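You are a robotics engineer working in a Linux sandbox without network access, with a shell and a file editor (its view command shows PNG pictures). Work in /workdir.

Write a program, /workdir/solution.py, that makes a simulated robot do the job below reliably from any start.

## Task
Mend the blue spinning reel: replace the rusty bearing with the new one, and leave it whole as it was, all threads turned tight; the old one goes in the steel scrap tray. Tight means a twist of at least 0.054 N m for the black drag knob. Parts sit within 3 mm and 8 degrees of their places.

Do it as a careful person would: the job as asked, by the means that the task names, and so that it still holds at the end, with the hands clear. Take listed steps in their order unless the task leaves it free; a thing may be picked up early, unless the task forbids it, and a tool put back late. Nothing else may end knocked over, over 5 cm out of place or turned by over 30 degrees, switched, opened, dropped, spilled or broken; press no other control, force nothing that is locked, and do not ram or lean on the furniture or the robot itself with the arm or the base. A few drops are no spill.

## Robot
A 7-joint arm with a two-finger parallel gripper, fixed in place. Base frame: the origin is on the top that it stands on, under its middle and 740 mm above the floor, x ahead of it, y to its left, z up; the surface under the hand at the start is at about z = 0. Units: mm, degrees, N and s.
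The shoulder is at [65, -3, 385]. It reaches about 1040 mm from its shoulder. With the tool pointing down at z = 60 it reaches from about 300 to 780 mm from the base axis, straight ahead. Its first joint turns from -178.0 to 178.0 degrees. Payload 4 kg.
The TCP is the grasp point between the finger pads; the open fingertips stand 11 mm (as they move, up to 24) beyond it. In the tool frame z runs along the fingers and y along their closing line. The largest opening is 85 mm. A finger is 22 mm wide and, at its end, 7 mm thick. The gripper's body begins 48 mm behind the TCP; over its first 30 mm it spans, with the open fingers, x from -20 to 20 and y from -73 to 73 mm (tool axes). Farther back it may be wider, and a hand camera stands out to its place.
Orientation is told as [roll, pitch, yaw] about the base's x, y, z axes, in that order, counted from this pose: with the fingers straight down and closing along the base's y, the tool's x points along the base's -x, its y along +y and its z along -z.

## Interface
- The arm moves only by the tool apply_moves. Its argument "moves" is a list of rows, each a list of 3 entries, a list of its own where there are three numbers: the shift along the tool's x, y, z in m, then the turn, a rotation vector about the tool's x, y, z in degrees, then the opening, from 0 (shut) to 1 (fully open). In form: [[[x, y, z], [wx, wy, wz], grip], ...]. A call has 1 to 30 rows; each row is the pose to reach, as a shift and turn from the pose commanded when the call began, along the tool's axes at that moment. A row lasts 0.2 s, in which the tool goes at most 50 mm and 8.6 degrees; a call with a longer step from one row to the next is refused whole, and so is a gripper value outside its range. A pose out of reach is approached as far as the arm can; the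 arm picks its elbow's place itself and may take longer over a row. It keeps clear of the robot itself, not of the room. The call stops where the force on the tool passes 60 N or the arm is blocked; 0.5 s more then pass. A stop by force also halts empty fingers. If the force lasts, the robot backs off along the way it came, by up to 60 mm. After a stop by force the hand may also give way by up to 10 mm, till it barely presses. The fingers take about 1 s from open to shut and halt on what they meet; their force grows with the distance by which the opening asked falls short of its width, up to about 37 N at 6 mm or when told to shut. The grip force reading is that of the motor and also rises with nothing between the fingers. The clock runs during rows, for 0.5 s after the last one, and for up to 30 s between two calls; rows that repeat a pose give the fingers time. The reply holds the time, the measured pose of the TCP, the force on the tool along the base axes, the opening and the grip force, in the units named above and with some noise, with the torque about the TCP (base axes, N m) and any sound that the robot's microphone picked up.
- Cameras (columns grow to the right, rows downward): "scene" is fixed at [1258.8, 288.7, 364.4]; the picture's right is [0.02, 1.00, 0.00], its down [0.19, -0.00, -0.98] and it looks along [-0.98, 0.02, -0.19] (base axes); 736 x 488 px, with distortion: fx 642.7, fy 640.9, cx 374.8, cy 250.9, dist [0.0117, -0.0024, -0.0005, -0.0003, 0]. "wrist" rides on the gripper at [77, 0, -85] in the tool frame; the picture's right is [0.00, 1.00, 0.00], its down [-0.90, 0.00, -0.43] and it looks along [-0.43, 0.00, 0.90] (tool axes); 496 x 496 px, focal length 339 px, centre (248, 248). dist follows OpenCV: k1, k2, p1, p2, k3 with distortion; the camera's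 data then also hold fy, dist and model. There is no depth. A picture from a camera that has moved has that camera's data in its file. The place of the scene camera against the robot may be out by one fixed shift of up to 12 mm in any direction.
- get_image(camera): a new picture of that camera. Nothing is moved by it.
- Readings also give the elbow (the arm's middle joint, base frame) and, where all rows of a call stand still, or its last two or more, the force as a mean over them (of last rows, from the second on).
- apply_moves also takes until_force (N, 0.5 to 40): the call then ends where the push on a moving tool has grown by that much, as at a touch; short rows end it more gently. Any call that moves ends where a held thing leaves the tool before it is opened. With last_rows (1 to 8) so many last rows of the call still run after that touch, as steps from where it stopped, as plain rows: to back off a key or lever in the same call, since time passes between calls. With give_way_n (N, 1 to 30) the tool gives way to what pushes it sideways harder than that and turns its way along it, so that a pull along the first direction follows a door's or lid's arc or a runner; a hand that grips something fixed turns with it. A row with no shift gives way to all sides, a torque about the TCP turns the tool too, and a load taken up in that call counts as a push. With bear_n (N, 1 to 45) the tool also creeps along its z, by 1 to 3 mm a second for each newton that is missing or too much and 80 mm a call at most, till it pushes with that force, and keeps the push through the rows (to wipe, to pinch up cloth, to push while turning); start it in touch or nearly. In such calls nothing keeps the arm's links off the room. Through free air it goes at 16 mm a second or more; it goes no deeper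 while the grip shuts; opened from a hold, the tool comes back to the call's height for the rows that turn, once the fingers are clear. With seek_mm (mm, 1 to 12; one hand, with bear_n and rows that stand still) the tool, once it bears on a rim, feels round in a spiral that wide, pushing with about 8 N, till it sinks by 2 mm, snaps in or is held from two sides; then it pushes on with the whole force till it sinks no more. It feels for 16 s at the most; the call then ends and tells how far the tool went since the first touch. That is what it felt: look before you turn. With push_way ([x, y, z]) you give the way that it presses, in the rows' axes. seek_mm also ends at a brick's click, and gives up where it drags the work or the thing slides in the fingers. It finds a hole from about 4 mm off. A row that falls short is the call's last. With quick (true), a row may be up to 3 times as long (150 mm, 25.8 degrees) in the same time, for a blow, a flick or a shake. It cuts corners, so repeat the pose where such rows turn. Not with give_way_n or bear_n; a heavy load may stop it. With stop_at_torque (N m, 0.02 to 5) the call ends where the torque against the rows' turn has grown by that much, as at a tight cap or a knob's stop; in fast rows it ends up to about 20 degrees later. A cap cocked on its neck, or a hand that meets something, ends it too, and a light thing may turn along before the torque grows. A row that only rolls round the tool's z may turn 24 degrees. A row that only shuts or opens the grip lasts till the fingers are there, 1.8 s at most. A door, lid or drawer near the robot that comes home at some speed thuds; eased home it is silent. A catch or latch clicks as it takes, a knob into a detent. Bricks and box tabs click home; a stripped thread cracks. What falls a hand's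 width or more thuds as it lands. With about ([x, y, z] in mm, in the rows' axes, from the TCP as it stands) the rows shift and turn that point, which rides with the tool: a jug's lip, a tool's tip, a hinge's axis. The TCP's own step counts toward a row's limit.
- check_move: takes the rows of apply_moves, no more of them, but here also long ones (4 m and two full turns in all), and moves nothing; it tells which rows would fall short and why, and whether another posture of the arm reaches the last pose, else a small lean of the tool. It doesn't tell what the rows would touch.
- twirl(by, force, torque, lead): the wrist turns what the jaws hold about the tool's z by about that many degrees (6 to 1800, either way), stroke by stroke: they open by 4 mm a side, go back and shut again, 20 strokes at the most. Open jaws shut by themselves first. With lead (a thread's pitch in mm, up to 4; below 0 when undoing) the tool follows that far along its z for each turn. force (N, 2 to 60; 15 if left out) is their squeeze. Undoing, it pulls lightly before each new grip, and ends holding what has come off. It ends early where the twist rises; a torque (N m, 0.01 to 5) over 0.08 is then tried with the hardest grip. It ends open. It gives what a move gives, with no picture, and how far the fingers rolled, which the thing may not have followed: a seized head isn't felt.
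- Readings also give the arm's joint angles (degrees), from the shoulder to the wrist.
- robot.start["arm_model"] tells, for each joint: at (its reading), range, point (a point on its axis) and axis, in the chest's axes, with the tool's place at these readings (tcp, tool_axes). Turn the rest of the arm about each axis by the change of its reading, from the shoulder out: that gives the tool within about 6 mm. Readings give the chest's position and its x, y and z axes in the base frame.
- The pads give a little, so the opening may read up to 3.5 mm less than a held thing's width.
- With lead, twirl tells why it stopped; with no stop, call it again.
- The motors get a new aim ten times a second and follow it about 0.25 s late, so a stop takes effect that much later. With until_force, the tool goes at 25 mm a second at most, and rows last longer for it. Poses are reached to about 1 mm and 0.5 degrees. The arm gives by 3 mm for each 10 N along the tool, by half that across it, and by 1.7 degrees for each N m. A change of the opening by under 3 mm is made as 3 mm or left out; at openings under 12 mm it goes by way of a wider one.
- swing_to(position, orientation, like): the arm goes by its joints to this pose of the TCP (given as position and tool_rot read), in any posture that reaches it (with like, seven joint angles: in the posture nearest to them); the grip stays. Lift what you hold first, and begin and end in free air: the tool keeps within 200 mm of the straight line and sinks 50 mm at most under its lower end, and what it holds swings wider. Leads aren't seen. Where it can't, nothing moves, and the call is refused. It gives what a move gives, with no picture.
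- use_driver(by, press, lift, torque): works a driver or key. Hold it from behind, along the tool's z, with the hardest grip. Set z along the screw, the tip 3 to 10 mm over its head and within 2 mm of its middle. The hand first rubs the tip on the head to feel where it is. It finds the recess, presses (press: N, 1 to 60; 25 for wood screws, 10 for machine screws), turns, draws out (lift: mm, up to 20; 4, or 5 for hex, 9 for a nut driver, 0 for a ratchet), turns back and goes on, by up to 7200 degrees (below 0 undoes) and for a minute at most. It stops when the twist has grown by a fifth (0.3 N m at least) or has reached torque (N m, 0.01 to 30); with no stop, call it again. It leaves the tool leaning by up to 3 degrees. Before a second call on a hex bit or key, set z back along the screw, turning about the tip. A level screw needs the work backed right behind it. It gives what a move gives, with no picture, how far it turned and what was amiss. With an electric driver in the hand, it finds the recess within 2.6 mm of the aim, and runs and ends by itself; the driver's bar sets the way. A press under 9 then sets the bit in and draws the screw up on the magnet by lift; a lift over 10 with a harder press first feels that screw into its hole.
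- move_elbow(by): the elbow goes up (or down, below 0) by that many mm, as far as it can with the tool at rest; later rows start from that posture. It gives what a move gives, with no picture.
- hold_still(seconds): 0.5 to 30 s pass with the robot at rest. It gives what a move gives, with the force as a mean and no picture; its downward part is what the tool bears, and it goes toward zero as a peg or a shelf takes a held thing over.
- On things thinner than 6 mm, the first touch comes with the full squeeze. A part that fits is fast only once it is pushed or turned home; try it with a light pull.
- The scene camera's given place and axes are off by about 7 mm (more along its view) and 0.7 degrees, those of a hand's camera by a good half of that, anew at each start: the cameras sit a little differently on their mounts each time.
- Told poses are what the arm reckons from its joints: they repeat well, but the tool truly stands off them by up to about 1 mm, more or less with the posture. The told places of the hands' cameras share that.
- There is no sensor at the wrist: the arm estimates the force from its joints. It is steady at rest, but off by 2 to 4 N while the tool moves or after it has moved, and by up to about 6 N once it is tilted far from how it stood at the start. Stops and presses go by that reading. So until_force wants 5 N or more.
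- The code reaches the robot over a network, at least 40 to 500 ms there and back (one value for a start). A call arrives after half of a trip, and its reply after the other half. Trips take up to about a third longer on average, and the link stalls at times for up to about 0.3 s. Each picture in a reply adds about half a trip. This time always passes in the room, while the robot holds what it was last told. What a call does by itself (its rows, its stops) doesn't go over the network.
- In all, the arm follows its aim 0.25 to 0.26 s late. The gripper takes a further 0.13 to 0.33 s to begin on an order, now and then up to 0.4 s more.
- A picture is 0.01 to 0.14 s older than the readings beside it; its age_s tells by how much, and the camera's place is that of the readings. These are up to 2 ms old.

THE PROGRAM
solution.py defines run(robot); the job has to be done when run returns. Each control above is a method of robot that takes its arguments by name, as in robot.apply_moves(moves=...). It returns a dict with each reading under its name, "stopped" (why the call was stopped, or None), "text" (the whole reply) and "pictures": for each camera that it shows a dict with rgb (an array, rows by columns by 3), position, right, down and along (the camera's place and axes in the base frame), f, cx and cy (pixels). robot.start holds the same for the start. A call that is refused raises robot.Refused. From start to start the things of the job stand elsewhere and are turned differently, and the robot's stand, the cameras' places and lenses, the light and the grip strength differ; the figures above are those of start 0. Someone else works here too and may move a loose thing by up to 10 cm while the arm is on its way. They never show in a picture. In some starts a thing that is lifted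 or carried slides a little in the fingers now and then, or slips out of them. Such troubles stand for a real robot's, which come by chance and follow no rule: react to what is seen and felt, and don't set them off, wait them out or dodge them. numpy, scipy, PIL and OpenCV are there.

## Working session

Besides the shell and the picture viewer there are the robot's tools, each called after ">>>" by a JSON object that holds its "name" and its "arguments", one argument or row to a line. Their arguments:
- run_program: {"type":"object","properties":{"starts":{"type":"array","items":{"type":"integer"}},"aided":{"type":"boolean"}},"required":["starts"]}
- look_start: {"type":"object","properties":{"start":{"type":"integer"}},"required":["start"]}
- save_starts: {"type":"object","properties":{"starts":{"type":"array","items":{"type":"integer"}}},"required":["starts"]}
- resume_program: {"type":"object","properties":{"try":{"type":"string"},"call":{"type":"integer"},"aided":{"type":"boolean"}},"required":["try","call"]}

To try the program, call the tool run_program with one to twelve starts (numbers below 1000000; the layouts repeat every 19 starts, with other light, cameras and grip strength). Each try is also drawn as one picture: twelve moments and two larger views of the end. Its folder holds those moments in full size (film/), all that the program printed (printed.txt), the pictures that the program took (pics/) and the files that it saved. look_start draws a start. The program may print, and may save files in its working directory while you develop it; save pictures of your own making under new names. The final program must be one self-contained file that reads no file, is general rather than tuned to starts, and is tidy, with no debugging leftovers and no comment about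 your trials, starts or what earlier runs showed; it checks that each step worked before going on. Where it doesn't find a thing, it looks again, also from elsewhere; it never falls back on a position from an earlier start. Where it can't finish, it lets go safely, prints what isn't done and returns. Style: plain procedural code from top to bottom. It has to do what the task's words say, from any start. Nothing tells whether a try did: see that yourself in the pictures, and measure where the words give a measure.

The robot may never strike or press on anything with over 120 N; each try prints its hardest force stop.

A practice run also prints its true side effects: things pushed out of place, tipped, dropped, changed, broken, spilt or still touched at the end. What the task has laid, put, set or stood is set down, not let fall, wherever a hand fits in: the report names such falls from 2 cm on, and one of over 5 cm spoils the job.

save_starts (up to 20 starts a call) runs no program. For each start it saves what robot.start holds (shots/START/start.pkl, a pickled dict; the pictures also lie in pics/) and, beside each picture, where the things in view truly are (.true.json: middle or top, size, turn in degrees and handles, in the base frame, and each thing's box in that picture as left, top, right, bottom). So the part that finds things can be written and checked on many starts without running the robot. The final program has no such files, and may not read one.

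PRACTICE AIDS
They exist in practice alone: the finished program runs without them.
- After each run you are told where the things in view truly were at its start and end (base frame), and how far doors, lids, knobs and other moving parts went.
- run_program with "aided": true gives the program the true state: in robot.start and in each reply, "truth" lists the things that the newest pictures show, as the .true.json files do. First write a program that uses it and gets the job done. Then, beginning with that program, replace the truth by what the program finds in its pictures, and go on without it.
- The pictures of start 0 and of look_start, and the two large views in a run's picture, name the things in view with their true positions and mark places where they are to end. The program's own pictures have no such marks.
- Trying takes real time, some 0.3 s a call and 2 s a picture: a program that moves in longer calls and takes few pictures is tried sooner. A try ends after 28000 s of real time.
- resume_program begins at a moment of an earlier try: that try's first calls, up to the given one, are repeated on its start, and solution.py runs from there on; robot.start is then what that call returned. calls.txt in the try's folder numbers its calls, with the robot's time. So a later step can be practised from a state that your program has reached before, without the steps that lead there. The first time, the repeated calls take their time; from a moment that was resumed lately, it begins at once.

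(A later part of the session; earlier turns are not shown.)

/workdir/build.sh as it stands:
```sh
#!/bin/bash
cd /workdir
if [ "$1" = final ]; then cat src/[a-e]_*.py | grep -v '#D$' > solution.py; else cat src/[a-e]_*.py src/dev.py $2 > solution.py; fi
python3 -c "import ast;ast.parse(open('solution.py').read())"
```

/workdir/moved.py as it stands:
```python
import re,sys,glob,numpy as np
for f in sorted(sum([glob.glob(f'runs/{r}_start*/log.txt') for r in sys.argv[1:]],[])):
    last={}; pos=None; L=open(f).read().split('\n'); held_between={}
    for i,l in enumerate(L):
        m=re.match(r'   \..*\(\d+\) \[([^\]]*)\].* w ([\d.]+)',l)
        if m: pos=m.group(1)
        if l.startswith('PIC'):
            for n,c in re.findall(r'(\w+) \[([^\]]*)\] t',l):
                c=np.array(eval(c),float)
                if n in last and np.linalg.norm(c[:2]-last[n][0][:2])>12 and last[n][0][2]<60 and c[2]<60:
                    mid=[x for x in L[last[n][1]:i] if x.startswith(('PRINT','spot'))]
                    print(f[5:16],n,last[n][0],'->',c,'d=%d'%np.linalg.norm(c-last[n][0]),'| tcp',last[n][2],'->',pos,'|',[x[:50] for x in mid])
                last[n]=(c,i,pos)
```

```bash
cd /workdir && ./build.sh dev res.py && python3 lint.py | tail -3
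```

```text
unused []
S attrs not initialised ['__dict__', 'aim', 'aim_axes', 'axes', 'lean', 'position', 'reply']
long lines [1535, 1537, 1547, 1548, 1550, 1563, 1575, 1576, 1577]
```

>>> {"name": "resume_program", "arguments": {
  "try": "016_start17",
  "call": 234,
  "aided": true
}}

```text
start 17: the program ran to its end; ended at 643 s after 150 calls; force stops 0; side effects: none; picture: runs/018_start17/film.png
truly, at the start (base frame, mm): new bearing middle [695.0, 230.0, 4.0], turned 16.0 degrees; spool with green line middle [477.0, 244.0, 148.0], turned 45.0 degrees; black drag knob middle [477.0, 244.0, 177.0], turned 45.0 degrees; scrap top [569.0, 364.0, 18.0], turned 45.0 degrees; blue spinning reel middle [439.0, 234.0, 94.0], turned 45.0 degrees; reel service board middle [481.0, 226.0, 7.0], turned 45.0 degrees; steel scrap tray middle [569.0, 364.0, 24.0], turned 45.0 degrees; spinning reel leaflet middle [311.0, 466.0, 133.0], turned 42.0 degrees
truly, at the end (base frame, mm): spool with green line middle [476.0, 245.0, 148.0], turned -63.0 degrees; black drag knob middle [477.0, 244.0, 177.0], turned -134.0 degrees; rusty bearing middle [568.0, 364.0, 22.0], turned 44.0 degrees; scrap top [569.0, 364.0, 18.0], turned 45.0 degrees; blue spinning reel middle [438.0, 234.0, 94.0], turned 45.0 degrees; reel service board middle [480.0, 226.0, 7.0], turned 45.0 degrees; spinning reel leaflet middle [311.0, 466.0, 133.0], turned 42.0 degrees; steel scrap tray middle [569.0, 364.0, 24.0], turned 45.0 degrees
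The drag knob is tight: 0.68 N m.
The reel is mended.
```

```bash
cd /workdir && grep -n -A75 "===== fit the spool" runs/018_start17/log.txt | cut -c1-210
```

```text
8:===== fit the spool
9-   . apply 1  368.20 (2) [461.9, 257.2, 231.2] [0.1, -0.4, 134.7] F [1.6, 0.3, 0.4] Tz 0.04 w 72.70 j [40, 13, -70]
10-PIC 1 new [477, 244, 133] t0 y21 | gear [477, 244, 141] t0 y44 | spool [628, 262, 41] t89 y-43 | knob [534, 138, 22] t0 y60 | rusty [569, 364, 22] t0 y44 | reel [439, 234, 94] t0 y45 | tray [569, 364, 24] t0
11-  is_part click gear [476.9  242.51 146.  ] [0. 0. 1.] [0.51] [0.75]
12-   . apply 3  369.80 (5) [549.4, 276.9, 231.1] [0.2, -0.4, 134.7] F [-0.4, -0.5, -0.4] Tz 0.01 w 72.70 j [36, 12, -67]
13-PIC 2 new [477, 244, 133] t0 y21 | gear [477, 244, 141] t0 y44 | spool [628, 262, 41] t89 y-43 | knob [534, 138, 22] t0 y60 | rusty [569, 364, 22] t0 y44 | reel [439, 234, 94] t0 y45 | tray [569, 364, 24] t0
14-  likely spool 0.61 [618.17 252.14  58.5 ]
15-   . apply 14  373.50 (10) [640.0, 282.9, 231.3] [-0.2, -0.1, -125.0] F [-0.4, -0.5, -0.7] Tz -0.11 w 72.70 j [22, -11, 25]
16-PIC 3 new [477, 244, 133] t0 y21 | gear [477, 244, 141] t0 y44 | spool [628, 262, 41] t89 y-43 | knob [534, 138, 22] t0 y60 | rusty [569, 364, 22] t0 y44 | tray [569, 364, 24] t0 y45 | reel [439, 234, 94] t0
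17-  flat spool 0.23 [626.82 260.78  58.5 ]
18-  is_part spool [626.82 260.78  58.5 ] [0. 0. 1.] [ 0.07 -0.01] [0.55 0.28]
19-   . apply 4  375.60 (14) [574.2, 189.0, 232.1] [-0.1, 0.1, -125.1] F [-0.6, -0.2, -0.8] Tz -0.07 w 72.70 j [13, -12, 28]
20-PIC 4 new [477, 244, 133] t0 y21 | gear [477, 244, 141] t0 y44 | spool [628, 262, 41] t89 y-43 | knob [534, 138, 22] t0 y60 | rusty [569, 364, 22] t0 y44 | reel [439, 234, 94] t0 y45 | tray [569, 364, 24] t0
21-  toppled 1.40 [628.43 262.36 224.  ]
22-grasp spool offset=[-2.61 -2.52 13.56] yaw=224.00 lean=15.00 slide=0.00 bite=6.00 room=20.96 cost=75.44 hold=23.50 width=56.30 opening=72.00 square=False
23-   . apply 2  377.20 (17) [605.4, 240.0, 231.5] [-0.2, -0.1, -136.0] F [-0.2, -1.4, -0.7] Tz -0.04 w 72.70 j [19, -9, 16]
24-   . apply 1  378.00 (18) [605.6, 240.2, 231.3] [-0.2, 0.1, -135.9] F [0.2, -0.6, 0.0] Tz 0.03 w 72.70 j [19, -9, 16]
25-   . apply 3  379.40 (20) [605.5, 239.3, 160.9] [0.0, 14.9, -135.8] F [0.9, -0.7, -0.9] Tz 0.17 w 72.70 j [12, -13, 18]
26-   . apply 3  380.50 (21) [614.8, 250.2, 107.1] [0.0, 14.9, -135.8] F [-0.7, 0.5, -0.7] Tz -0.02 w 72.70 j [14, -12, 17]
27-PIC 5 new [477, 244, 133] t0 y21 | gear [477, 244, 141] t0 y44 | spool [628, 262, 41] t89 y-43 | knob [534, 138, 22] t0 y60 | rusty [569, 364, 22] t0 y44 | tray [569, 364, 24] t0 y45 | reel [439, 234, 94] t0
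28-   . apply 6 {'until_force': 7.0} 382.50 (24) [619.7, 254.1, 84.6] [0.0, 14.9, -135.8] F [-0.4, -0.2, -0.6] Tz 0.19 w 72.70 j [15, -12, 17]
29-PIC 6 new [477, 244, 133] t0 y21 | gear [477, 244, 141] t0 y44 | spool [628, 262, 41] t89 y-43 | knob [534, 138, 22] t0 y60 | rusty [569, 364, 22] t0 y44 | tray [569, 364, 24] t0 y45 | reel [439, 234, 94] t0
30-   . apply 8 {'until_force': 7.0} 384.80 (28) [625.5, 259.6, 54.3] [0.0, 14.9, -135.8] F [-0.1, -1.6, 0.0] Tz 0.30 w 72.70 j [16, -11, 17]
31-   . apply 1  386.70 (33) [625.6, 259.6, 54.2] [0.0, 14.9, -135.8] F [-0.4, -1.3, 0.1] Tz 0.28 w 54.70 j [16, -11, 17]
32-   . apply 1 {'until_force': 7.0} 387.50 (36) [625.7, 259.5, 55.9] [0.0, 14.9, -135.8] F [0.5, -1.5, -1.3] Tz 0.27 w 54.70 j [16, -11, 17]
33-   . apply 13 {'until_force': 9.0} 390.70 (42) [616.3, 251.3, 105.2] [0.0, 15.0, -135.8] F [-0.1, -1.0, -1.9] Tz -0.11 w 54.70 j [14, -12, 17]
34-spot spool [609.49 245.41  14.  ] offset=[  2.85 -11.41   8.24] yaw=104.00 lean=-55.00 slide=0.00 bite=6.00 room=38.97 cost=24.80
35-   . apply 3  394.00 (50) [604.8, 239.5, 160.5] [-0.2, 14.9, -136.0] F [-0.2, 0.0, -1.7] Tz -0.25 w 54.70 j [12, -14, 18]
36-   . apply 4  395.40 (53) [605.8, 239.5, 252.9] [-0.2, 0.0, -136.0] F [0.6, -1.5, -0.7] Tz 0.00 w 54.70 j [18, -11, 15]
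37-   . apply 16  399.20 (61) [603.2, 274.1, 252.9] [0.1, -0.2, 104.0] F [-0.2, -2.0, -1.1] Tz -0.09 w 54.70 j [35, 18, -94]
38-   . apply 1  400.00 (63) [601.3, 274.8, 255.1] [0.1, -0.2, 104.1] F [0.2, -1.6, -0.6] Tz -0.05 w 54.70 j [35, 18, -94]
39-   . apply 1  401.00 (65) [602.3, 273.6, 253.6] [-0.1, 0.4, 103.7] F [-0.6, -0.9, -0.2] Tz -0.10 w 54.70 j [35, 18, -95]
40-PIC 7 new [477, 244, 133] t0 y21 | gear [477, 244, 141] t0 y44 | spool [603, 275, 240] t74 y-127 | knob [534, 138, 22] t0 y60 | rusty [569, 364, 22] t0 y44 | tray [569, 364, 24] t0 y45 | reel [439, 234, 94] 
41-  taken 0 5565
42-   . apply 4  402.50 (70) [633.5, 146.2, 253.8] [0.0, 0.1, 103.7] F [-0.1, -0.1, -1.4] Tz 0.05 w 54.70 j [23, 18, -82]
43-   . apply 8  404.90 (75) [634.7, 145.7, 131.3] [-0.4, -54.8, 104.0] F [-1.0, -0.8, 0.9] Tz -0.11 w 54.70 j [-12, -8, -48]
44-   . apply 3  406.00 (78) [621.9, 197.3, 93.3] [-0.2, -54.8, 103.8] F [-1.1, -0.9, -1.1] Tz -0.23 w 54.70 j [-9, -9, -46]
45-   . apply 12 {'until_force': 8.0} 409.00 (83) [612.9, 233.2, 67.4] [-0.1, -54.8, 103.8] F [-1.7, 0.1, -1.9] Tz -0.36 w 54.70 j [-6, -10, -45]
46-   . apply 15 {'until_force': 5.5} 412.30 (91) [613.0, 232.4, 52.3] [-0.1, -54.8, 103.8] F [-0.5, -0.3, 0.2] Tz -0.04 w 54.70 j [-6, -10, -44]
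47-     >> stopped in row 13: touch
48-   . apply 1  413.50 (94) [612.9, 232.4, 52.2] [-0.1, -54.8, 103.8] F [-0.8, -0.1, 0.2] Tz -0.08 w 67.90 j [-6, -10, -44]
49-   . apply 5  415.10 (96) [633.6, 146.6, 130.6] [-0.1, -54.7, 103.8] F [-2.1, -0.5, 0.1] Tz -0.20 w 67.90 j [-12, -8, -48]
50-   . apply 8  417.40 (98) [634.7, 147.1, 232.9] [0.1, 0.1, 103.6] F [0.1, 0.3, -1.2] Tz -0.02 w 67.90 j [23, 18, -81]
51-   . apply 5  419.00 (100) [593.6, 310.4, 232.1] [0.1, 0.3, 103.6] F [0.5, -1.3, -0.8] Tz -0.02 w 67.90 j [38, 18, -98]
52-PIC 8 new [477, 244, 133] t0 y21 | gear [477, 244, 141] t0 y44 | spool [612, 235, 38] t0 y-94 | knob [534, 138, 22] t0 y60 | rusty [569, 364, 22] t0 y44 | tray [569, 364, 24] t0 y45 | reel [439, 234, 94] t0 
53-  likely spool 1.10 [612.06 234.11  58.5 ]
54-   . apply 4  420.90 (103) [621.3, 198.2, 232.3] [0.1, -0.1, 103.7] F [-0.1, 0.0, 0.3] Tz 0.01 w 67.90 j [28, 18, -86]
55-PIC 9 new [477, 244, 133] t0 y21 | gear [477, 244, 141] t0 y44 | spool [612, 235, 38] t0 y-94 | knob [534, 138, 22] t0 y60 | rusty [569, 364, 22] t0 y44 | reel [439, 234, 94] t0 y45 | tray [569, 364, 24] t0 
56-  flat spool 1.05 [611.93 233.88  58.5 ]
57-  is_part spool [611.93 233.88  58.5 ] [0. 0. 1.] [0.64 0.56] [0.99 0.85]
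58-grasp spool offset=[ 0.    0.   17.04] yaw=103.72 lean=0.00 slide=0.00 bite=3.00 room=7.64 cost=14.73 hold=39.00 width=56.30 opening=72.00 square=True
59-   . apply 2  422.60 (106) [611.7, 234.5, 232.1] [0.2, 0.2, 103.6] F [-0.4, -0.3, -1.1] Tz 0.05 w 67.90 j [32, 18, -90]
60-   . apply 1  423.80 (108) [611.8, 234.7, 232.0] [0.1, 0.1, 103.7] F [0.0, -0.3, -0.9] Tz 0.01 w 72.00 j [32, 18, -90]
61-   . apply 5  425.40 (110) [611.3, 234.1, 124.9] [0.2, 0.1, 103.7] F [0.7, -0.7, -0.4] Tz 0.08 w 72.00 j [31, 16, -88]
62-PIC 10 new [477, 244, 133] t0 y21 | gear [477, 244, 141] t0 y44 | spool [612, 235, 38] t0 y-94 | knob [534, 138, 22] t0 y60 | rusty [569, 364, 22] t0 y44 | tray [569, 364, 24] t0 y45 | reel [439, 234, 94] t0
63-  again [0.17 0.3  0.  ]
64-  is_part spool [612.1  234.18  58.5 ] [0. 0. 1.] [0.59 0.54] [0.89 0.85]
65-   . apply 10 {'until_force': 7.0} 428.20 (115) [611.9, 234.5, 86.1] [0.2, 0.1, 103.7] F [0.8, -0.3, 0.3] Tz -0.03 w 72.00 j [31, 16, -88]
66-PIC 11 new [477, 244, 133] t0 y21 | gear [477, 244, 141] t0 y44 | spool [612, 235, 38] t0 y-94 | knob [534, 138, 22] t0 y60 | rusty [569, 364, 22] t0 y44 | tray [569, 364, 24] t0 y45 | reel [439, 234, 94] t0
67-  again [-0.26  0.09  0.  ]
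68-  is_part spool [611.84 234.28  58.5 ] [0. 0. 1.] [0.58 0.58] [0.9  0.89]
69-   . apply 4 {'until_force': 7.0} 429.80 (118) [612.1, 234.8, 69.5] [0.2, 0.1, 103.7] F [1.0, -0.2, 0.5] Tz 0.02 w 72.00 j [30, 15, -88]
70-   . apply 1  431.60 (123) [611.7, 234.8, 70.2] [0.1, 0.1, 103.7] F [-0.1, -1.0, 0.2] Tz 0.02 w 56.40 j [31, 15, -88]
71-   . apply 4  433.00 (127) [612.1, 234.4, 95.4] [0.1, 0.2, 103.7] F [0.0, -1.5, -1.5] Tz 0.03 w 56.40 j [31, 16, -88]
72-   . apply 7  435.00 (130) [611.6, 234.8, 253.9] [0.1, 0.2, 103.7] F [0.9, -1.2, -0.1] Tz -0.07 w 56.40 j [32, 18, -90]
73-   . apply 5  436.60 (132) [476.4, 242.7, 254.5] [-0.2, 0.1, 135.1] F [-0.8, -0.3, -0.6] Tz 0.14 w 56.40 j [37, 11, -69]
74-PIC 12 new [477, 244, 133] t0 y21 | gear [477, 244, 141] t0 y44 | spool [476, 243, 222] t0 y-63 | knob [534, 138, 22] t0 y60 | rusty [569, 364, 22] t0 y44 | reel [439, 234, 94] t0 y45 | tray [569, 364, 24] t
75-in hand spool 0.66 [ 0.53  0.59 -0.  ]
76-   . apply 1  437.60 (135) [476.4, 244.0, 253.5] [0.0, 0.1, 135.0] F [-0.7, -1.0, -0.3] Tz 0.07 w 56.40 j [37, 11, -69]
77-   . apply 2  438.50 (136) [476.4, 243.7, 237.6] [0.0, 0.1, 134.9] F [0.5, -1.3, -1.6] Tz 0.12 w 56.40 j [37, 11, -69]
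78-   . apply 11 {'until_force': 5.5} 441.30 (141) [476.4, 243.7, 221.2] [0.0, 0.1, 134.9] F [-0.5, -0.5, -1.4] Tz 0.19 w 56.40 j [37, 10, -69]
79-   . apply 10 {'until_force': 6.0} 443.90 (146) [476.7, 243.3, 184.2] [0.0, 0.1, 134.9] F [1.1, -1.1, 0.1] Tz 0.16 w 56.40 j [36, 10, -68]
80-   . apply 6 {'until_force': 5.5} 445.70 (152) [476.9, 243.7, 181.1] [0.0, 0.1, 134.9] F [-0.2, -0.6, 1.0] Tz 0.14 w 56.40 j [36, 10, -68]
81-     >> stopped in row 6: touch
82-seated spool -0.10
83-   . apply 1  447.10 (157) [477.0, 243.7, 181.0] [0.0, 0.1, 134.9] F [0.1, -0.2, 0.5] Tz 0.13 w 68.40 j [36, 10, -68]
```

View /workdir/runs/018_start17/film.png

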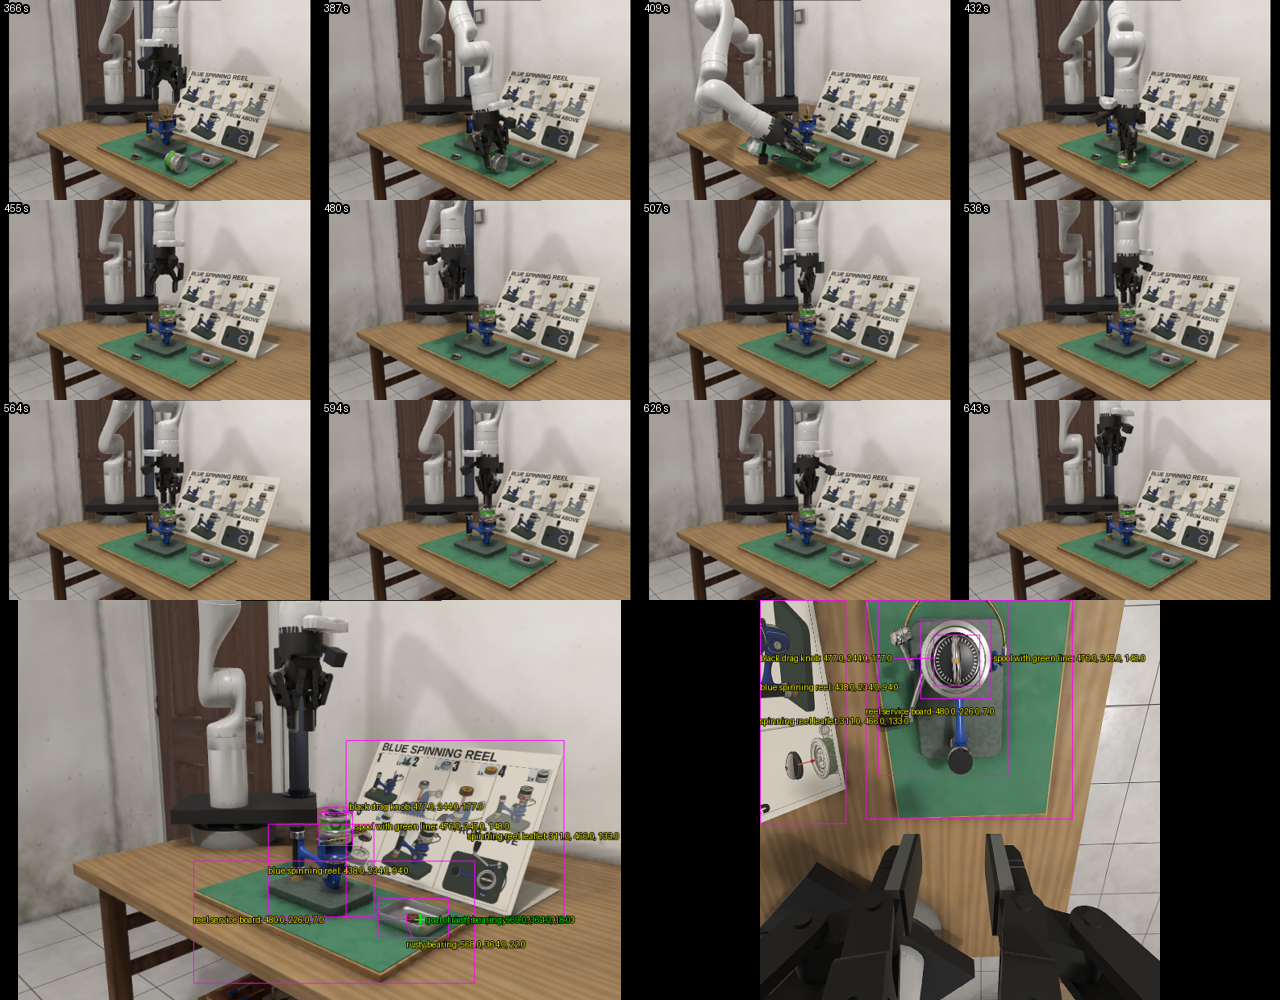

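```bash
cd /workdir && for r in 016_start8 016_start16 016_start12 016_start15 015_start11 016_start14; do echo $r; for k in spool gear new; do grep -E "^PIC|^=====" runs/$r/log.txt | grep -oE "^===== [a-z ]{12,20}|$k \[[^]]*\] t[0-9]+ y-?[0-9]+" | grep -v ==== | sed -E 's/\[[0-9-]+, [0-9-]+, ([0-9]+)\] t[0-9]+/z\1/; s/^[a-z]+ //' | uniq | tr '\n' ';'; echo " $k"; done; done; ./build.sh
```

```text
016_start8
z148 y180;z221 y165;z38 y165;z221 y175;z148 y175; spool
z141 y180;z211 y150;z18 y150;z211 y171;z141 y165; gear
z18 y-35;z210 y-35;z133 y-41;z133 y-45; new
016_start16
z148 y180;z221 y180;z221 y-150;z38 y-150;z222 y175;z148 y175; spool
z141 y180;z210 y180;z18 y180;z211 y-180;z141 y-180; gear
z18 y-19;z208 y-22;z18 y-22;z209 y-102;z133 y-102; new
016_start12
z148 y45;z221 y45;z38 y45;z221 y45;z221 y75;z38 y72;z221 y42;z148 y41; spool
z141 y45;z211 y60;z18 y60;z211 y45;z141 y45; gear
z18 y117;z211 y54;z133 y54; new
016_start15
z148 y45;z221 y45;z221 y75;z38 y75;z221 y45;z148 y49; spool
z141 y45;z211 y60;z18 y60;z211 y45;z141 y44; gear
z18 y18;z210 y19;z18 y36;z210 y40;z133 y40; new
015_start11
z148 y45;z221 y45;z38 y45;z38 y47;z38 y48;z221 y48;z148 y48; spool
z141 y45;z211 y15;z18 y15;z211 y55;z141 y55; gear
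z18 y79;z210 y49;z18 y49;z210 y-35;z133 y-35; new
016_start14
z148 y45;z222 y45;z38 y45;z220 y45;z38 y45;z222 y45;z148 y48; spool
z141 y45;z211 y45;z18 y45;z211 y45;z211 y30;z18 y30;z211 y45;z141 y48; gear
z18 y114;z211 y128;z133 y128;z133 y129; new
```

>>> {"name": "run_program", "arguments": {
  "starts": [13,32,19,20,21,22,23,24,25,26,28,36],
  "aided": true
}}

```text
start 13: the program ran to its end; ended at 836 s after 459 calls; force stops 0; side effects: none; picture: runs/019_start13/film.png
truly, at the start (base frame, mm): new bearing middle [370.0, 514.0, 11.0], turned 155.0 degrees; spool with green line middle [490.0, 365.0, 148.0], turned 180.0 degrees; black drag knob middle [490.0, 365.0, 177.0], turned 180.0 degrees; scrap top [361.0, 384.0, 18.0], turned 5.0 degrees; steel scrap tray middle [361.0, 384.0, 24.0], turned 5.0 degrees
truly, at the end (base frame, mm): spool with green line middle [488.0, 364.0, 148.0], turned -180.0 degrees; black drag knob middle [488.0, 364.0, 177.0], turned 2.0 degrees; rusty bearing middle [358.0, 380.0, 22.0], turned -150.0 degrees; scrap top [360.0, 383.0, 18.0], turned 5.0 degrees; blue spinning reel middle [522.0, 344.0, 94.0], turned -180.0 degrees; steel scrap tray middle [360.0, 383.0, 24.0], turned 5.0 degrees; reel service board middle [499.0, 379.0, 7.0], turned 180.0 degrees; spinning reel leaflet middle [544.0, 104.0, 133.0], turned -179.0 degrees
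the click gear slipped out of the fingers; trying again
The drag knob is tight: 0.57 N m.
The reel is mended.

start 32: the program ran to its end; ended at 659 s after 369 calls; force stops 0; side effects: none; picture: runs/019_start32/film.png
truly, at the start (base frame, mm): new bearing middle [370.0, 514.0, 11.0], turned 155.0 degrees; spool with green line middle [490.0, 365.0, 148.0], turned 180.0 degrees; black drag knob middle [490.0, 365.0, 177.0], turned 180.0 degrees; scrap top [361.0, 384.0, 18.0], turned 5.0 degrees; spinning reel leaflet middle [544.0, 104.0, 133.0], turned -179.0 degrees
truly, at the end (base frame, mm): spool with green line middle [489.0, 366.0, 148.0], turned 180.0 degrees; black drag knob middle [489.0, 366.0, 177.0], turned 2.0 degrees; rusty bearing middle [361.0, 383.0, 22.0], turned -151.0 degrees; scrap top [361.0, 385.0, 18.0], turned 5.0 degrees; blue spinning reel middle [523.0, 345.0, 94.0], turned 180.0 degrees; steel scrap tray middle [361.0, 385.0, 24.0], turned 5.0 degrees; reel service board middle [500.0, 381.0, 7.0], turned 180.0 degrees; spinning reel leaflet middle [544.0, 104.0, 133.0], turned -179.0 degrees
The drag knob is tight: 0.71 N m.
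The reel is mended.

start 19: the program ran to its end; ended at 573 s after 315 calls; force stops 0; side effects: none; picture: runs/019_start19/film.png
truly, at the start (base frame, mm): new bearing middle [489.0, 397.0, 18.0], turned 172.0 degrees; spool with green line middle [407.0, 315.0, 148.0], turned 45.0 degrees; black drag knob middle [407.0, 315.0, 177.0], turned 45.0 degrees; scrap top [573.0, 435.0, 18.0], turned -73.0 degrees
truly, at the end (base frame, mm): spool with green line middle [407.0, 316.0, 148.0], turned 45.0 degrees; black drag knob middle [407.0, 316.0, 177.0], turned 31.0 degrees; rusty bearing middle [572.0, 437.0, 22.0], turned 105.0 degrees; scrap top [574.0, 435.0, 18.0], turned -73.0 degrees; blue spinning reel middle [369.0, 306.0, 94.0], turned 45.0 degrees; reel service board middle [411.0, 298.0, 7.0], turned 45.0 degrees; spinning reel leaflet middle [137.0, 423.0, 133.0], turned 40.0 degrees; steel scrap tray middle [574.0, 435.0, 24.0], turned -73.0 degrees
The drag knob is tight: 0.41 N m.
The reel is mended.

start 20: the program ran to its end; ended at 573 s after 319 calls; force stops 0; side effects: none; picture: runs/019_start20/film.png
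truly, at the start (base frame, mm): new bearing middle [407.0, 503.0, 18.0], turned -129.0 degrees; spool with green line middle [490.0, 365.0, 148.0], turned 180.0 degrees; black drag knob middle [490.0, 365.0, 177.0], turned 180.0 degrees; scrap top [283.0, 433.0, 18.0], turned -73.0 degrees; steel scrap tray middle [283.0, 433.0, 24.0], turned -73.0 degrees; spinning reel leaflet middle [428.0, 97.0, 133.0], turned -177.0 degrees; blue spinning reel middle [524.0, 345.0, 94.0], turned 180.0 degrees
truly, at the end (base frame, mm): spool with green line middle [491.0, 367.0, 148.0], turned -175.0 degrees; black drag knob middle [491.0, 366.0, 177.0], turned 1.0 degrees; rusty bearing middle [284.0, 433.0, 22.0], turned 132.0 degrees; scrap top [284.0, 434.0, 18.0], turned -73.0 degrees; blue spinning reel middle [525.0, 346.0, 94.0], turned 180.0 degrees; reel service board middle [501.0, 381.0, 7.0], turned 180.0 degrees; steel scrap tray middle [284.0, 434.0, 24.0], turned -73.0 degrees; spinning reel leaflet middle [428.0, 97.0, 133.0], turned -177.0 degrees
the drag knob slipped out of the fingers; trying again
The drag knob is tight: 0.62 N m.
The reel is mended.

start 21: the program ran to its end; ended at 621 s after 371 calls; force stops 0; side effects: none; picture: runs/019_start21/film.png
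truly, at the start (base frame, mm): new bearing middle [658.0, 9.0, 18.0], turned -121.0 degrees; spool with green line middle [619.0, 103.0, 148.0], turned 45.0 degrees; black drag knob middle [619.0, 103.0, 177.0], turned 45.0 degrees; scrap top [713.0, 190.0, 18.0], turned 55.0 degrees; spinning reel leaflet middle [361.0, 213.0, 133.0], turned 50.0 degrees; blue spinning reel middle [580.0, 93.0, 94.0], turned 45.0 degrees; steel scrap tray middle [713.0, 190.0, 24.0], turned 55.0 degrees; reel service board middle [622.0, 85.0, 7.0], turned 45.0 degrees
truly, at the end (base frame, mm): spool with green line middle [619.0, 103.0, 148.0], turned 48.0 degrees; black drag knob middle [620.0, 103.0, 177.0], turned 48.0 degrees; rusty bearing middle [713.0, 191.0, 22.0], turned 90.0 degrees; scrap top [713.0, 190.0, 18.0], turned 55.0 degrees; blue spinning reel middle [581.0, 93.0, 94.0], turned 45.0 degrees; reel service board middle [623.0, 85.0, 7.0], turned 45.0 degrees; spinning reel leaflet middle [361.0, 213.0, 133.0], turned 50.0 degrees; steel scrap tray middle [713.0, 190.0, 24.0], turned 55.0 degrees
The drag knob is tight: 0.60 N m.
The reel is mended.

start 22: the program ran to its end; ended at 656 s after 383 calls; force stops 0; side effects: none; picture: runs/019_start22/film.png
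truly, at the start (base frame, mm): new bearing middle [808.0, 165.0, 18.0], turned 43.0 degrees; spool with green line middle [619.0, 103.0, 148.0], turned 45.0 degrees; black drag knob middle [619.0, 103.0, 177.0], turned 45.0 degrees; scrap top [768.0, 41.0, 16.0], turned -141.0 degrees; blue spinning reel middle [580.0, 93.0, 94.0], turned 45.0 degrees
truly, at the end (base frame, mm): spool with green line middle [618.0, 103.0, 148.0], turned 45.0 degrees; black drag knob middle [619.0, 103.0, 177.0], turned 45.0 degrees; rusty bearing middle [769.0, 39.0, 20.0], turned 46.0 degrees; scrap top [769.0, 40.0, 15.0], turned -140.0 degrees; blue spinning reel middle [581.0, 94.0, 94.0], turned 45.0 degrees; reel service board middle [623.0, 85.0, 7.0], turned 45.0 degrees; steel scrap tray middle [771.0, 39.0, 21.0], turned -140.0 degrees; spinning reel leaflet middle [502.0, 345.0, 133.0], turned 47.0 degrees
The drag knob is tight: 0.54 N m.
The reel is mended.

start 23: the program ran to its end; ended at 656 s after 367 calls; force stops 0; side effects: none; picture: runs/019_start23/film.png
truly, at the start (base frame, mm): new bearing middle [687.0, 63.0, 18.0], turned -144.0 degrees; spool with green line middle [548.0, 103.0, 148.0], turned 45.0 degrees; black drag knob middle [548.0, 103.0, 177.0], turned 45.0 degrees; scrap top [672.0, 229.0, 18.0], turned -136.0 degrees; spinning reel leaflet middle [421.0, 348.0, 133.0], turned 55.0 degrees
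truly, at the end (base frame, mm): spool with green line middle [547.0, 103.0, 148.0], turned 46.0 degrees; black drag knob middle [548.0, 103.0, 177.0], turned -133.0 degrees; rusty bearing middle [671.0, 230.0, 22.0], turned 45.0 degrees; scrap top [673.0, 229.0, 18.0], turned -136.0 degrees; blue spinning reel middle [510.0, 93.0, 94.0], turned 45.0 degrees; reel service board middle [552.0, 85.0, 7.0], turned 45.0 degrees; spinning reel leaflet middle [421.0, 348.0, 133.0], turned 55.0 degrees; steel scrap tray middle [673.0, 229.0, 24.0], turned -136.0 degrees
The drag knob is tight: 0.52 N m.
The reel is mended.

start 24: the program ran to its end; ended at 657 s after 351 calls; force stops 0; side effects: none; picture: runs/019_start24/film.png
truly, at the start (base frame, mm): new bearing middle [706.0, -288.0, 18.0], turned -119.0 degrees; spool with green line middle [510.0, -165.0, 148.0], turned 0.0 degrees; black drag knob middle [510.0, -165.0, 177.0], turned 0.0 degrees; scrap top [660.0, -145.0, 18.0], turned 0.0 degrees; blue spinning reel middle [476.0, -145.0, 94.0], turned 0.0 degrees; reel service board middle [500.0, -180.0, 7.0], turned 0.0 degrees; spinning reel leaflet middle [469.0, 116.0, 133.0], turned -4.0 degrees; steel scrap tray middle [660.0, -145.0, 24.0], turned 0.0 degrees
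truly, at the end (base frame, mm): spool with green line middle [509.0, -165.0, 148.0], turned 0.0 degrees; black drag knob middle [509.0, -165.0, 177.0], turned -179.0 degrees; rusty bearing middle [660.0, -144.0, 22.0], turned -1.0 degrees; scrap top [659.0, -145.0, 18.0], turned 0.0 degrees; blue spinning reel middle [475.0, -145.0, 94.0], turned 0.0 degrees; reel service board middle [499.0, -180.0, 7.0], turned 0.0 degrees; spinning reel leaflet middle [469.0, 116.0, 133.0], turned -4.0 degrees; steel scrap tray middle [659.0, -145.0, 24.0], turned 0.0 degrees
The drag knob is tight: 0.63 N m.
The reel is mended.

start 25: the program ran to its end; ended at 638 s after 331 calls; force stops 0; side effects: none; picture: runs/019_start25/film.png
truly, at the start (base frame, mm): new bearing middle [619.0, 327.0, 18.0], turned 10.0 degrees; spool with green line middle [477.0, 244.0, 148.0], turned 45.0 degrees; black drag knob middle [477.0, 244.0, 177.0], turned 45.0 degrees; scrap top [711.0, 288.0, 18.0], turned -79.0 degrees; spinning reel leaflet middle [329.0, 476.0, 133.0], turned 56.0 degrees; blue spinning reel middle [439.0, 234.0, 94.0], turned 45.0 degrees; reel service board middle [481.0, 226.0, 7.0], turned 45.0 degrees
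truly, at the end (base frame, mm): spool with green line middle [476.0, 245.0, 148.0], turned 44.0 degrees; black drag knob middle [477.0, 245.0, 177.0], turned 44.0 degrees; rusty bearing middle [708.0, 291.0, 22.0], turned 105.0 degrees; scrap top [710.0, 288.0, 18.0], turned -80.0 degrees; blue spinning reel middle [439.0, 235.0, 94.0], turned 45.0 degrees; reel service board middle [481.0, 227.0, 7.0], turned 45.0 degrees; spinning reel leaflet middle [329.0, 476.0, 133.0], turned 56.0 degrees; steel scrap tray middle [710.0, 288.0, 24.0], turned -80.0 degrees
The drag knob is tight: 0.50 N m.
The reel is mended.

start 26: the program ran to its end; ended at 683 s after 373 calls; force stops 0; side effects: none; picture: runs/019_start26/film.png
truly, at the start (base frame, mm): new bearing middle [759.0, 75.0, 18.0], turned 105.0 degrees; spool with green line middle [619.0, 103.0, 148.0], turned 45.0 degrees; black drag knob middle [619.0, 103.0, 177.0], turned 45.0 degrees; scrap top [711.0, 206.0, 18.0], turned -178.0 degrees; blue spinning reel middle [580.0, 93.0, 94.0], turned 45.0 degrees; reel service board middle [622.0, 85.0, 7.0], turned 45.0 degrees
truly, at the end (base frame, mm): spool with green line middle [618.0, 103.0, 148.0], turned 45.0 degrees; black drag knob middle [619.0, 104.0, 177.0], turned -133.0 degrees; rusty bearing middle [709.0, 209.0, 22.0], turned -15.0 degrees; scrap top [711.0, 207.0, 18.0], turned -178.0 degrees; blue spinning reel middle [581.0, 94.0, 94.0], turned 45.0 degrees; reel service board middle [622.0, 86.0, 7.0], turned 45.0 degrees; spinning reel leaflet middle [431.0, 310.0, 133.0], turned 37.0 degrees; steel scrap tray middle [711.0, 207.0, 24.0], turned -178.0 degrees
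the drag knob is no longer where it was; trying again
the drag knob is no longer where it was; trying again
The drag knob is tight: 0.39 N m.
The reel is mended.

start 28: the program ran to its end; ended at 728 s after 359 calls; force stops 0; side effects: none; picture: runs/019_start28/film.png
truly, at the start (base frame, mm): new bearing middle [650.0, 80.0, 18.0], turned -85.0 degrees; spool with green line middle [583.0, 138.0, 148.0], turned 45.0 degrees; black drag knob middle [583.0, 138.0, 177.0], turned 45.0 degrees; scrap top [801.0, 219.0, 18.0], turned 146.0 degrees; spinning reel leaflet middle [342.0, 290.0, 133.0], turned 40.0 degrees
truly, at the end (base frame, mm): spool with green line middle [583.0, 138.0, 148.0], turned 45.0 degrees; black drag knob middle [583.0, 138.0, 177.0], turned 46.0 degrees; scrap top [803.0, 221.0, 17.0], turned 146.0 degrees; blue spinning reel middle [544.0, 128.0, 94.0], turned 45.0 degrees; reel service board middle [586.0, 120.0, 7.0], turned 45.0 degrees; spinning reel leaflet middle [342.0, 290.0, 133.0], turned 40.0 degrees; steel scrap tray middle [804.0, 222.0, 23.0], turned 146.0 degrees
The drag knob is tight: 0.55 N m.
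The reel is mended.

start 36: the program ran to its end; ended at 711 s after 386 calls; force stops 0; side effects: none; picture: runs/019_start36/film.png
truly, at the start (base frame, mm): new bearing middle [695.0, 230.0, 4.0], turned 16.0 degrees; spool with green line middle [477.0, 244.0, 148.0], turned 45.0 degrees; black drag knob middle [477.0, 244.0, 177.0], turned 45.0 degrees; scrap top [569.0, 364.0, 18.0], turned 45.0 degrees; blue spinning reel middle [439.0, 234.0, 94.0], turned 45.0 degrees; spinning reel leaflet middle [311.0, 466.0, 133.0], turned 42.0 degrees; reel service board middle [481.0, 226.0, 7.0], turned 45.0 degrees
truly, at the end (base frame, mm): spool with green line middle [479.0, 245.0, 148.0], turned 45.0 degrees; black drag knob middle [479.0, 244.0, 177.0], turned 47.0 degrees; rusty bearing middle [569.0, 367.0, 22.0], turned 45.0 degrees; scrap top [570.0, 364.0, 18.0], turned 45.0 degrees; blue spinning reel middle [440.0, 235.0, 94.0], turned 45.0 degrees; reel service board middle [482.0, 227.0, 7.0], turned 45.0 degrees; spinning reel leaflet middle [311.0, 466.0, 133.0], turned 42.0 degrees; steel scrap tray middle [570.0, 364.0, 24.0], turned 45.0 degrees
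the click gear slipped out of the fingers; trying again
The drag knob is tight: 0.53 N m.
The reel is mended.
```

```bash
cd /workdir && python3 moved.py 019; for s in 28; do grep -n "rusty" runs/019_start$s/log.txt | tail -4 | cut -c1-260; done; echo; grep -v -E "^   \.|touch$" runs/019_start26/log.txt | sed -n '/===== screw/,$p' | cut -c1-230 | head -60
```

```text
019_start36 gear [475. 122.  18.] -> [441.  88.  18.] d=48 | tcp 475.4, 121.9, 51.2 -> 480.8, 241.2, 242.2 | ['PRINT the click gear slipped out of the fingers; t']
294:PIC 43 new [583, 138, 133] t0 y-69 | gear [656, 251, 18] t0 y15 | spool [704, 144, 38] t0 y60 | knob [614, 23, 22] t0 y45 | rusty [806, 223, 20] t16 y121 | tray [804, 221, 23] t16 y146 | reel [545, 128, 94] t0 y45
337:PIC 50 new [583, 138, 133] t0 y-69 | gear [583, 138, 141] t0 y46 | spool [704, 144, 38] t0 y60 | knob [614, 23, 22] t0 y45 | rusty [806, 223, 20] t16 y121 | reel [545, 128, 94] t0 y45 | tray [804, 221, 23] t16 y146
340:PIC 51 new [583, 138, 133] t0 y-69 | gear [583, 138, 141] t0 y46 | spool [704, 144, 38] t0 y60 | knob [614, 23, 22] t0 y45 | rusty [806, 223, 20] t16 y121 | tray [804, 221, 23] t16 y146 | reel [545, 128, 94] t0 y45
347:PIC 52 new [583, 138, 133] t0 y-69 | spool [704, 144, 38] t0 y60 | knob [614, 23, 22] t0 y45 | rusty [806, 223, 20] t16 y121 | tray [804, 221, 23] t16 y146 | reel [545, 128, 94] t0 y45

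===== screw the drag knob tight
PIC 50 new [619, 103, 133] t0 y-39 | spool [618, 104, 148] t0 y46 | knob [662, -5, 22] t0 y55 | reel [581, 93, 94] t0 y45 | tray [711, 206, 24] t0 y-178
  is_part spool [618.91 104.55 169.5 ] [0. 0. 1.] [0.46] [0.4]
PIC 51 new [619, 103, 133] t0 y-39 | spool [618, 104, 148] t0 y46 | knob [662, -5, 22] t0 y55 | reel [581, 93, 94] t0 y45 | tray [711, 206, 24] t0 y-178
  likely drag knob 0.85 [661.29  -3.63  19.  ]
  likely drag knob 0.61 [553.58 116.39  19.  ]
  likely drag knob 0.61 [604.35  89.06  19.  ]
PIC 52 new [619, 103, 133] t0 y-39 | spool [618, 104, 148] t0 y46 | knob [662, -5, 22] t0 y55 | rusty [709, 208, 22] t0 y-15 | reel [581, 93, 94] t0 y45 | tray [711, 206, 24] t0 y-178
  flat drag knob 0.75 [660.04  -4.27   5.  ]
  is_part drag knob [660.04  -4.27   5.  ] [0. 0. 1.] [0.53 0.45] [0.52 0.38]
PIC 53 new [619, 103, 133] t0 y-39 | spool [618, 104, 148] t0 y46 | knob [662, -5, 22] t0 y55 | rusty [709, 208, 22] t0 y-15 | reel [581, 93, 94] t0 y45 | tray [711, 206, 24] t0 y-178
PIC 54 new [619, 103, 133] t0 y-39 | spool [618, 104, 148] t0 y46 | knob [662, -5, 22] t0 y55 | rusty [709, 208, 22] t0 y-15 | reel [581, 93, 94] t0 y45 | tray [711, 206, 24] t0 y-178
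  slanted drag knob 0.93 [661.06  -3.65  17.57] 16 10
  flat again 0.71
  is_part drag knob [661.06  -3.65  17.57] [0.27 0.05 0.96] [0.62 0.64] [0.51 0.76]
grasp drag knob offset=[ 4.88 -0.86 22.54] yaw=170 lean=-7.50 slide=-1.97 bite=0.32 room=14.04 cost=138.60 hold=4.50 width=35.00 opening=47.00 square=False
PIC 55 new [619, 103, 133] t0 y-39 | spool [618, 104, 148] t0 y46 | knob [662, -5, 22] t0 y55 | reel [581, 93, 94] t0 y45 | tray [711, 206, 24] t0 y-178
  again [-1.54 -1.02  0.49]
  is_part drag knob [659.53  -4.68  18.06] [0.27 0.05 0.96] [0.35 0.49] [0.77 0.76]
PRINT the drag knob is no longer where it was; trying again
PIC 56 new [619, 103, 133] t0 y-39 | spool [618, 104, 148] t0 y46 | knob [662, -5, 22] t0 y55 | reel [581, 93, 94] t0 y45 | tray [711, 206, 24] t0 y-178
  is_part spool [618.8  104.57 169.5 ] [0. 0. 1.] [0.47] [0.39]
PIC 57 new [619, 103, 133] t0 y-39 | spool [618, 104, 148] t0 y46 | knob [662, -5, 22] t0 y55 | reel [581, 93, 94] t0 y45 | tray [711, 206, 24] t0 y-178
  likely drag knob 0.85 [661.07  -3.67  19.  ]
  likely drag knob 0.61 [553.23 115.75  19.  ]
  likely drag knob 0.61 [606.85  86.99  19.  ]
PIC 58 new [619, 103, 133] t0 y-39 | spool [618, 104, 148] t0 y46 | knob [662, -5, 22] t0 y55 | rusty [709, 208, 22] t0 y-15 | reel [581, 93, 94] t0 y45 | tray [711, 206, 24] t0 y-178
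  flat drag knob 0.72 [660.13  -4.03  10.5 ]
  is_part drag knob [660.13  -4.03  10.5 ] [0. 0. 1.] [0.54 0.47] [0.54 0.31]
PIC 59 new [619, 103, 133] t0 y-39 | spool [618, 104, 148] t0 y46 | knob [662, -5, 22] t0 y55 | rusty [709, 208, 22] t0 y-15 | reel [581, 93, 94] t0 y45 | tray [711, 206, 24] t0 y-178
PIC 60 new [619, 103, 133] t0 y-39 | spool [618, 104, 148] t0 y46 | knob [662, -5, 22] t0 y55 | rusty [709, 208, 22] t0 y-15 | reel [581, 93, 94] t0 y45 | tray [711, 206, 24] t0 y-178
  slanted drag knob 0.91 [660.72  -3.74  16.89] 14 20
  flat again 0.80
grasp drag knob offset=[ 0.   0.  22.9] yaw=58.80 lean=0.00 slide=0.00 bite=1.50 room=19.16 cost=60.80 hold=10.80 width=6.50 opening=24.00 square=False
PIC 61 new [619, 103, 133] t0 y-39 | spool [618, 104, 148] t0 y46 | knob [662, -5, 22] t0 y55 | reel [581, 93, 94] t0 y45 | tray [711, 206, 24] t0 y-178
  again [3.59 2.89 0.  ]
  is_part drag knob [663.73  -1.14  10.5 ] [0. 0. 1.] [0.4  0.43] [0.68 0.53]
PRINT the drag knob is no longer where it was; trying again
PIC 62 new [619, 103, 133] t0 y-39 | spool [618, 104, 148] t0 y46 | knob [662, -5, 22] t0 y55 | reel [581, 93, 94] t0 y45 | tray [711, 206, 24] t0 y-178
  is_part spool [618.85 104.41 169.5 ] [0. 0. 1.] [0.48] [0.39]
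PIC 63 new [619, 103, 133] t0 y-39 | spool [618, 104, 148] t0 y46 | knob [662, -5, 22] t0 y55 | reel [581, 93, 94] t0 y45 | tray [711, 206, 24] t0 y-178
  likely drag knob 0.86 [660.96  -3.84  19.  ]
  likely drag knob 0.61 [553.86 116.2   19.  ]
  likely drag knob 0.61 [604.63  88.15  19.  ]
PIC 64 new [619, 103, 133] t0 y-39 | spool [618, 104, 148] t0 y46 | knob [662, -5, 22] t0 y55 | rusty [709, 208, 22] t0 y-15 | reel [581, 93, 94] t0 y45 | tray [711, 206, 24] t0 y-178
  flat drag knob 0.77 [660.81  -4.2   19.  ]
  is_part drag knob [660.81  -4.2   19.  ] [0. 0. 1.] [0.61 0.45] [0.55 0.42]
PIC 65 new [619, 103, 133] t0 y-39 | spool [618, 104, 148] t0 y46 | knob [662, -5, 22] t0 y55 | rusty [709, 208, 22] t0 y-15 | reel [581, 93, 94] t0 y45 | tray [711, 206, 24] t0 y-178
PIC 66 new [619, 103, 133] t0 y-39 | spool [618, 104, 148] t0 y46 | knob [662, -5, 22] t0 y55 | rusty [709, 208, 22] t0 y-15 | reel [581, 93, 94] t0 y45 | tray [711, 206, 24] t0 y-178
  slanted drag knob 0.95 [660.86  -3.68  17.59] 16 24
  flat again 0.94
grasp drag knob offset=[ 0.   0.  21.4] yaw=54.78 lean=0.00 slide=0.00 bite=3.00 room=18.73 cost=0.96 hold=10.80 width=6.50 opening=24.00 square=True
PIC 67 new [619, 103, 133] t0 y-39 | spool [618, 104, 148] t0 y46 | knob [662, -5, 22] t0 y55 | reel [581, 93, 94] t0 y45 | tray [711, 206, 24] t0 y-178
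  again [ 0.9  -0.76  0.  ]
  is_part drag knob [661.71  -4.97  19.  ] [0. 0. 1.] [0.68 0.47] [0.62 0.59]
PIC 68 new [619, 103, 133] t0 y-39 | spool [618, 104, 148] t0 y46 | knob [662, -5, 22] t0 y55 | reel [581, 93, 94] t0 y45 | tray [711, 206, 24] t0 y-178
  again [-0.34  0.05  0.  ]
  is_part drag knob [661.37  -4.91  19.  ] [0. 0. 1.] [0.57 0.63] [0.83 0.62]
PIC 69 new [619, 103, 133] t0 y-39 | spool [618, 104, 148] t0 y46 | knob [620, 105, 208] t0 y-162 | rusty [709, 208, 22] t0 y-15 | reel [581, 93, 94] t0 y45 | tray [711, 206, 24] t0 y-178
in hand drag knob 0.47 [ 1.36 -0.28 -0.  ]
```

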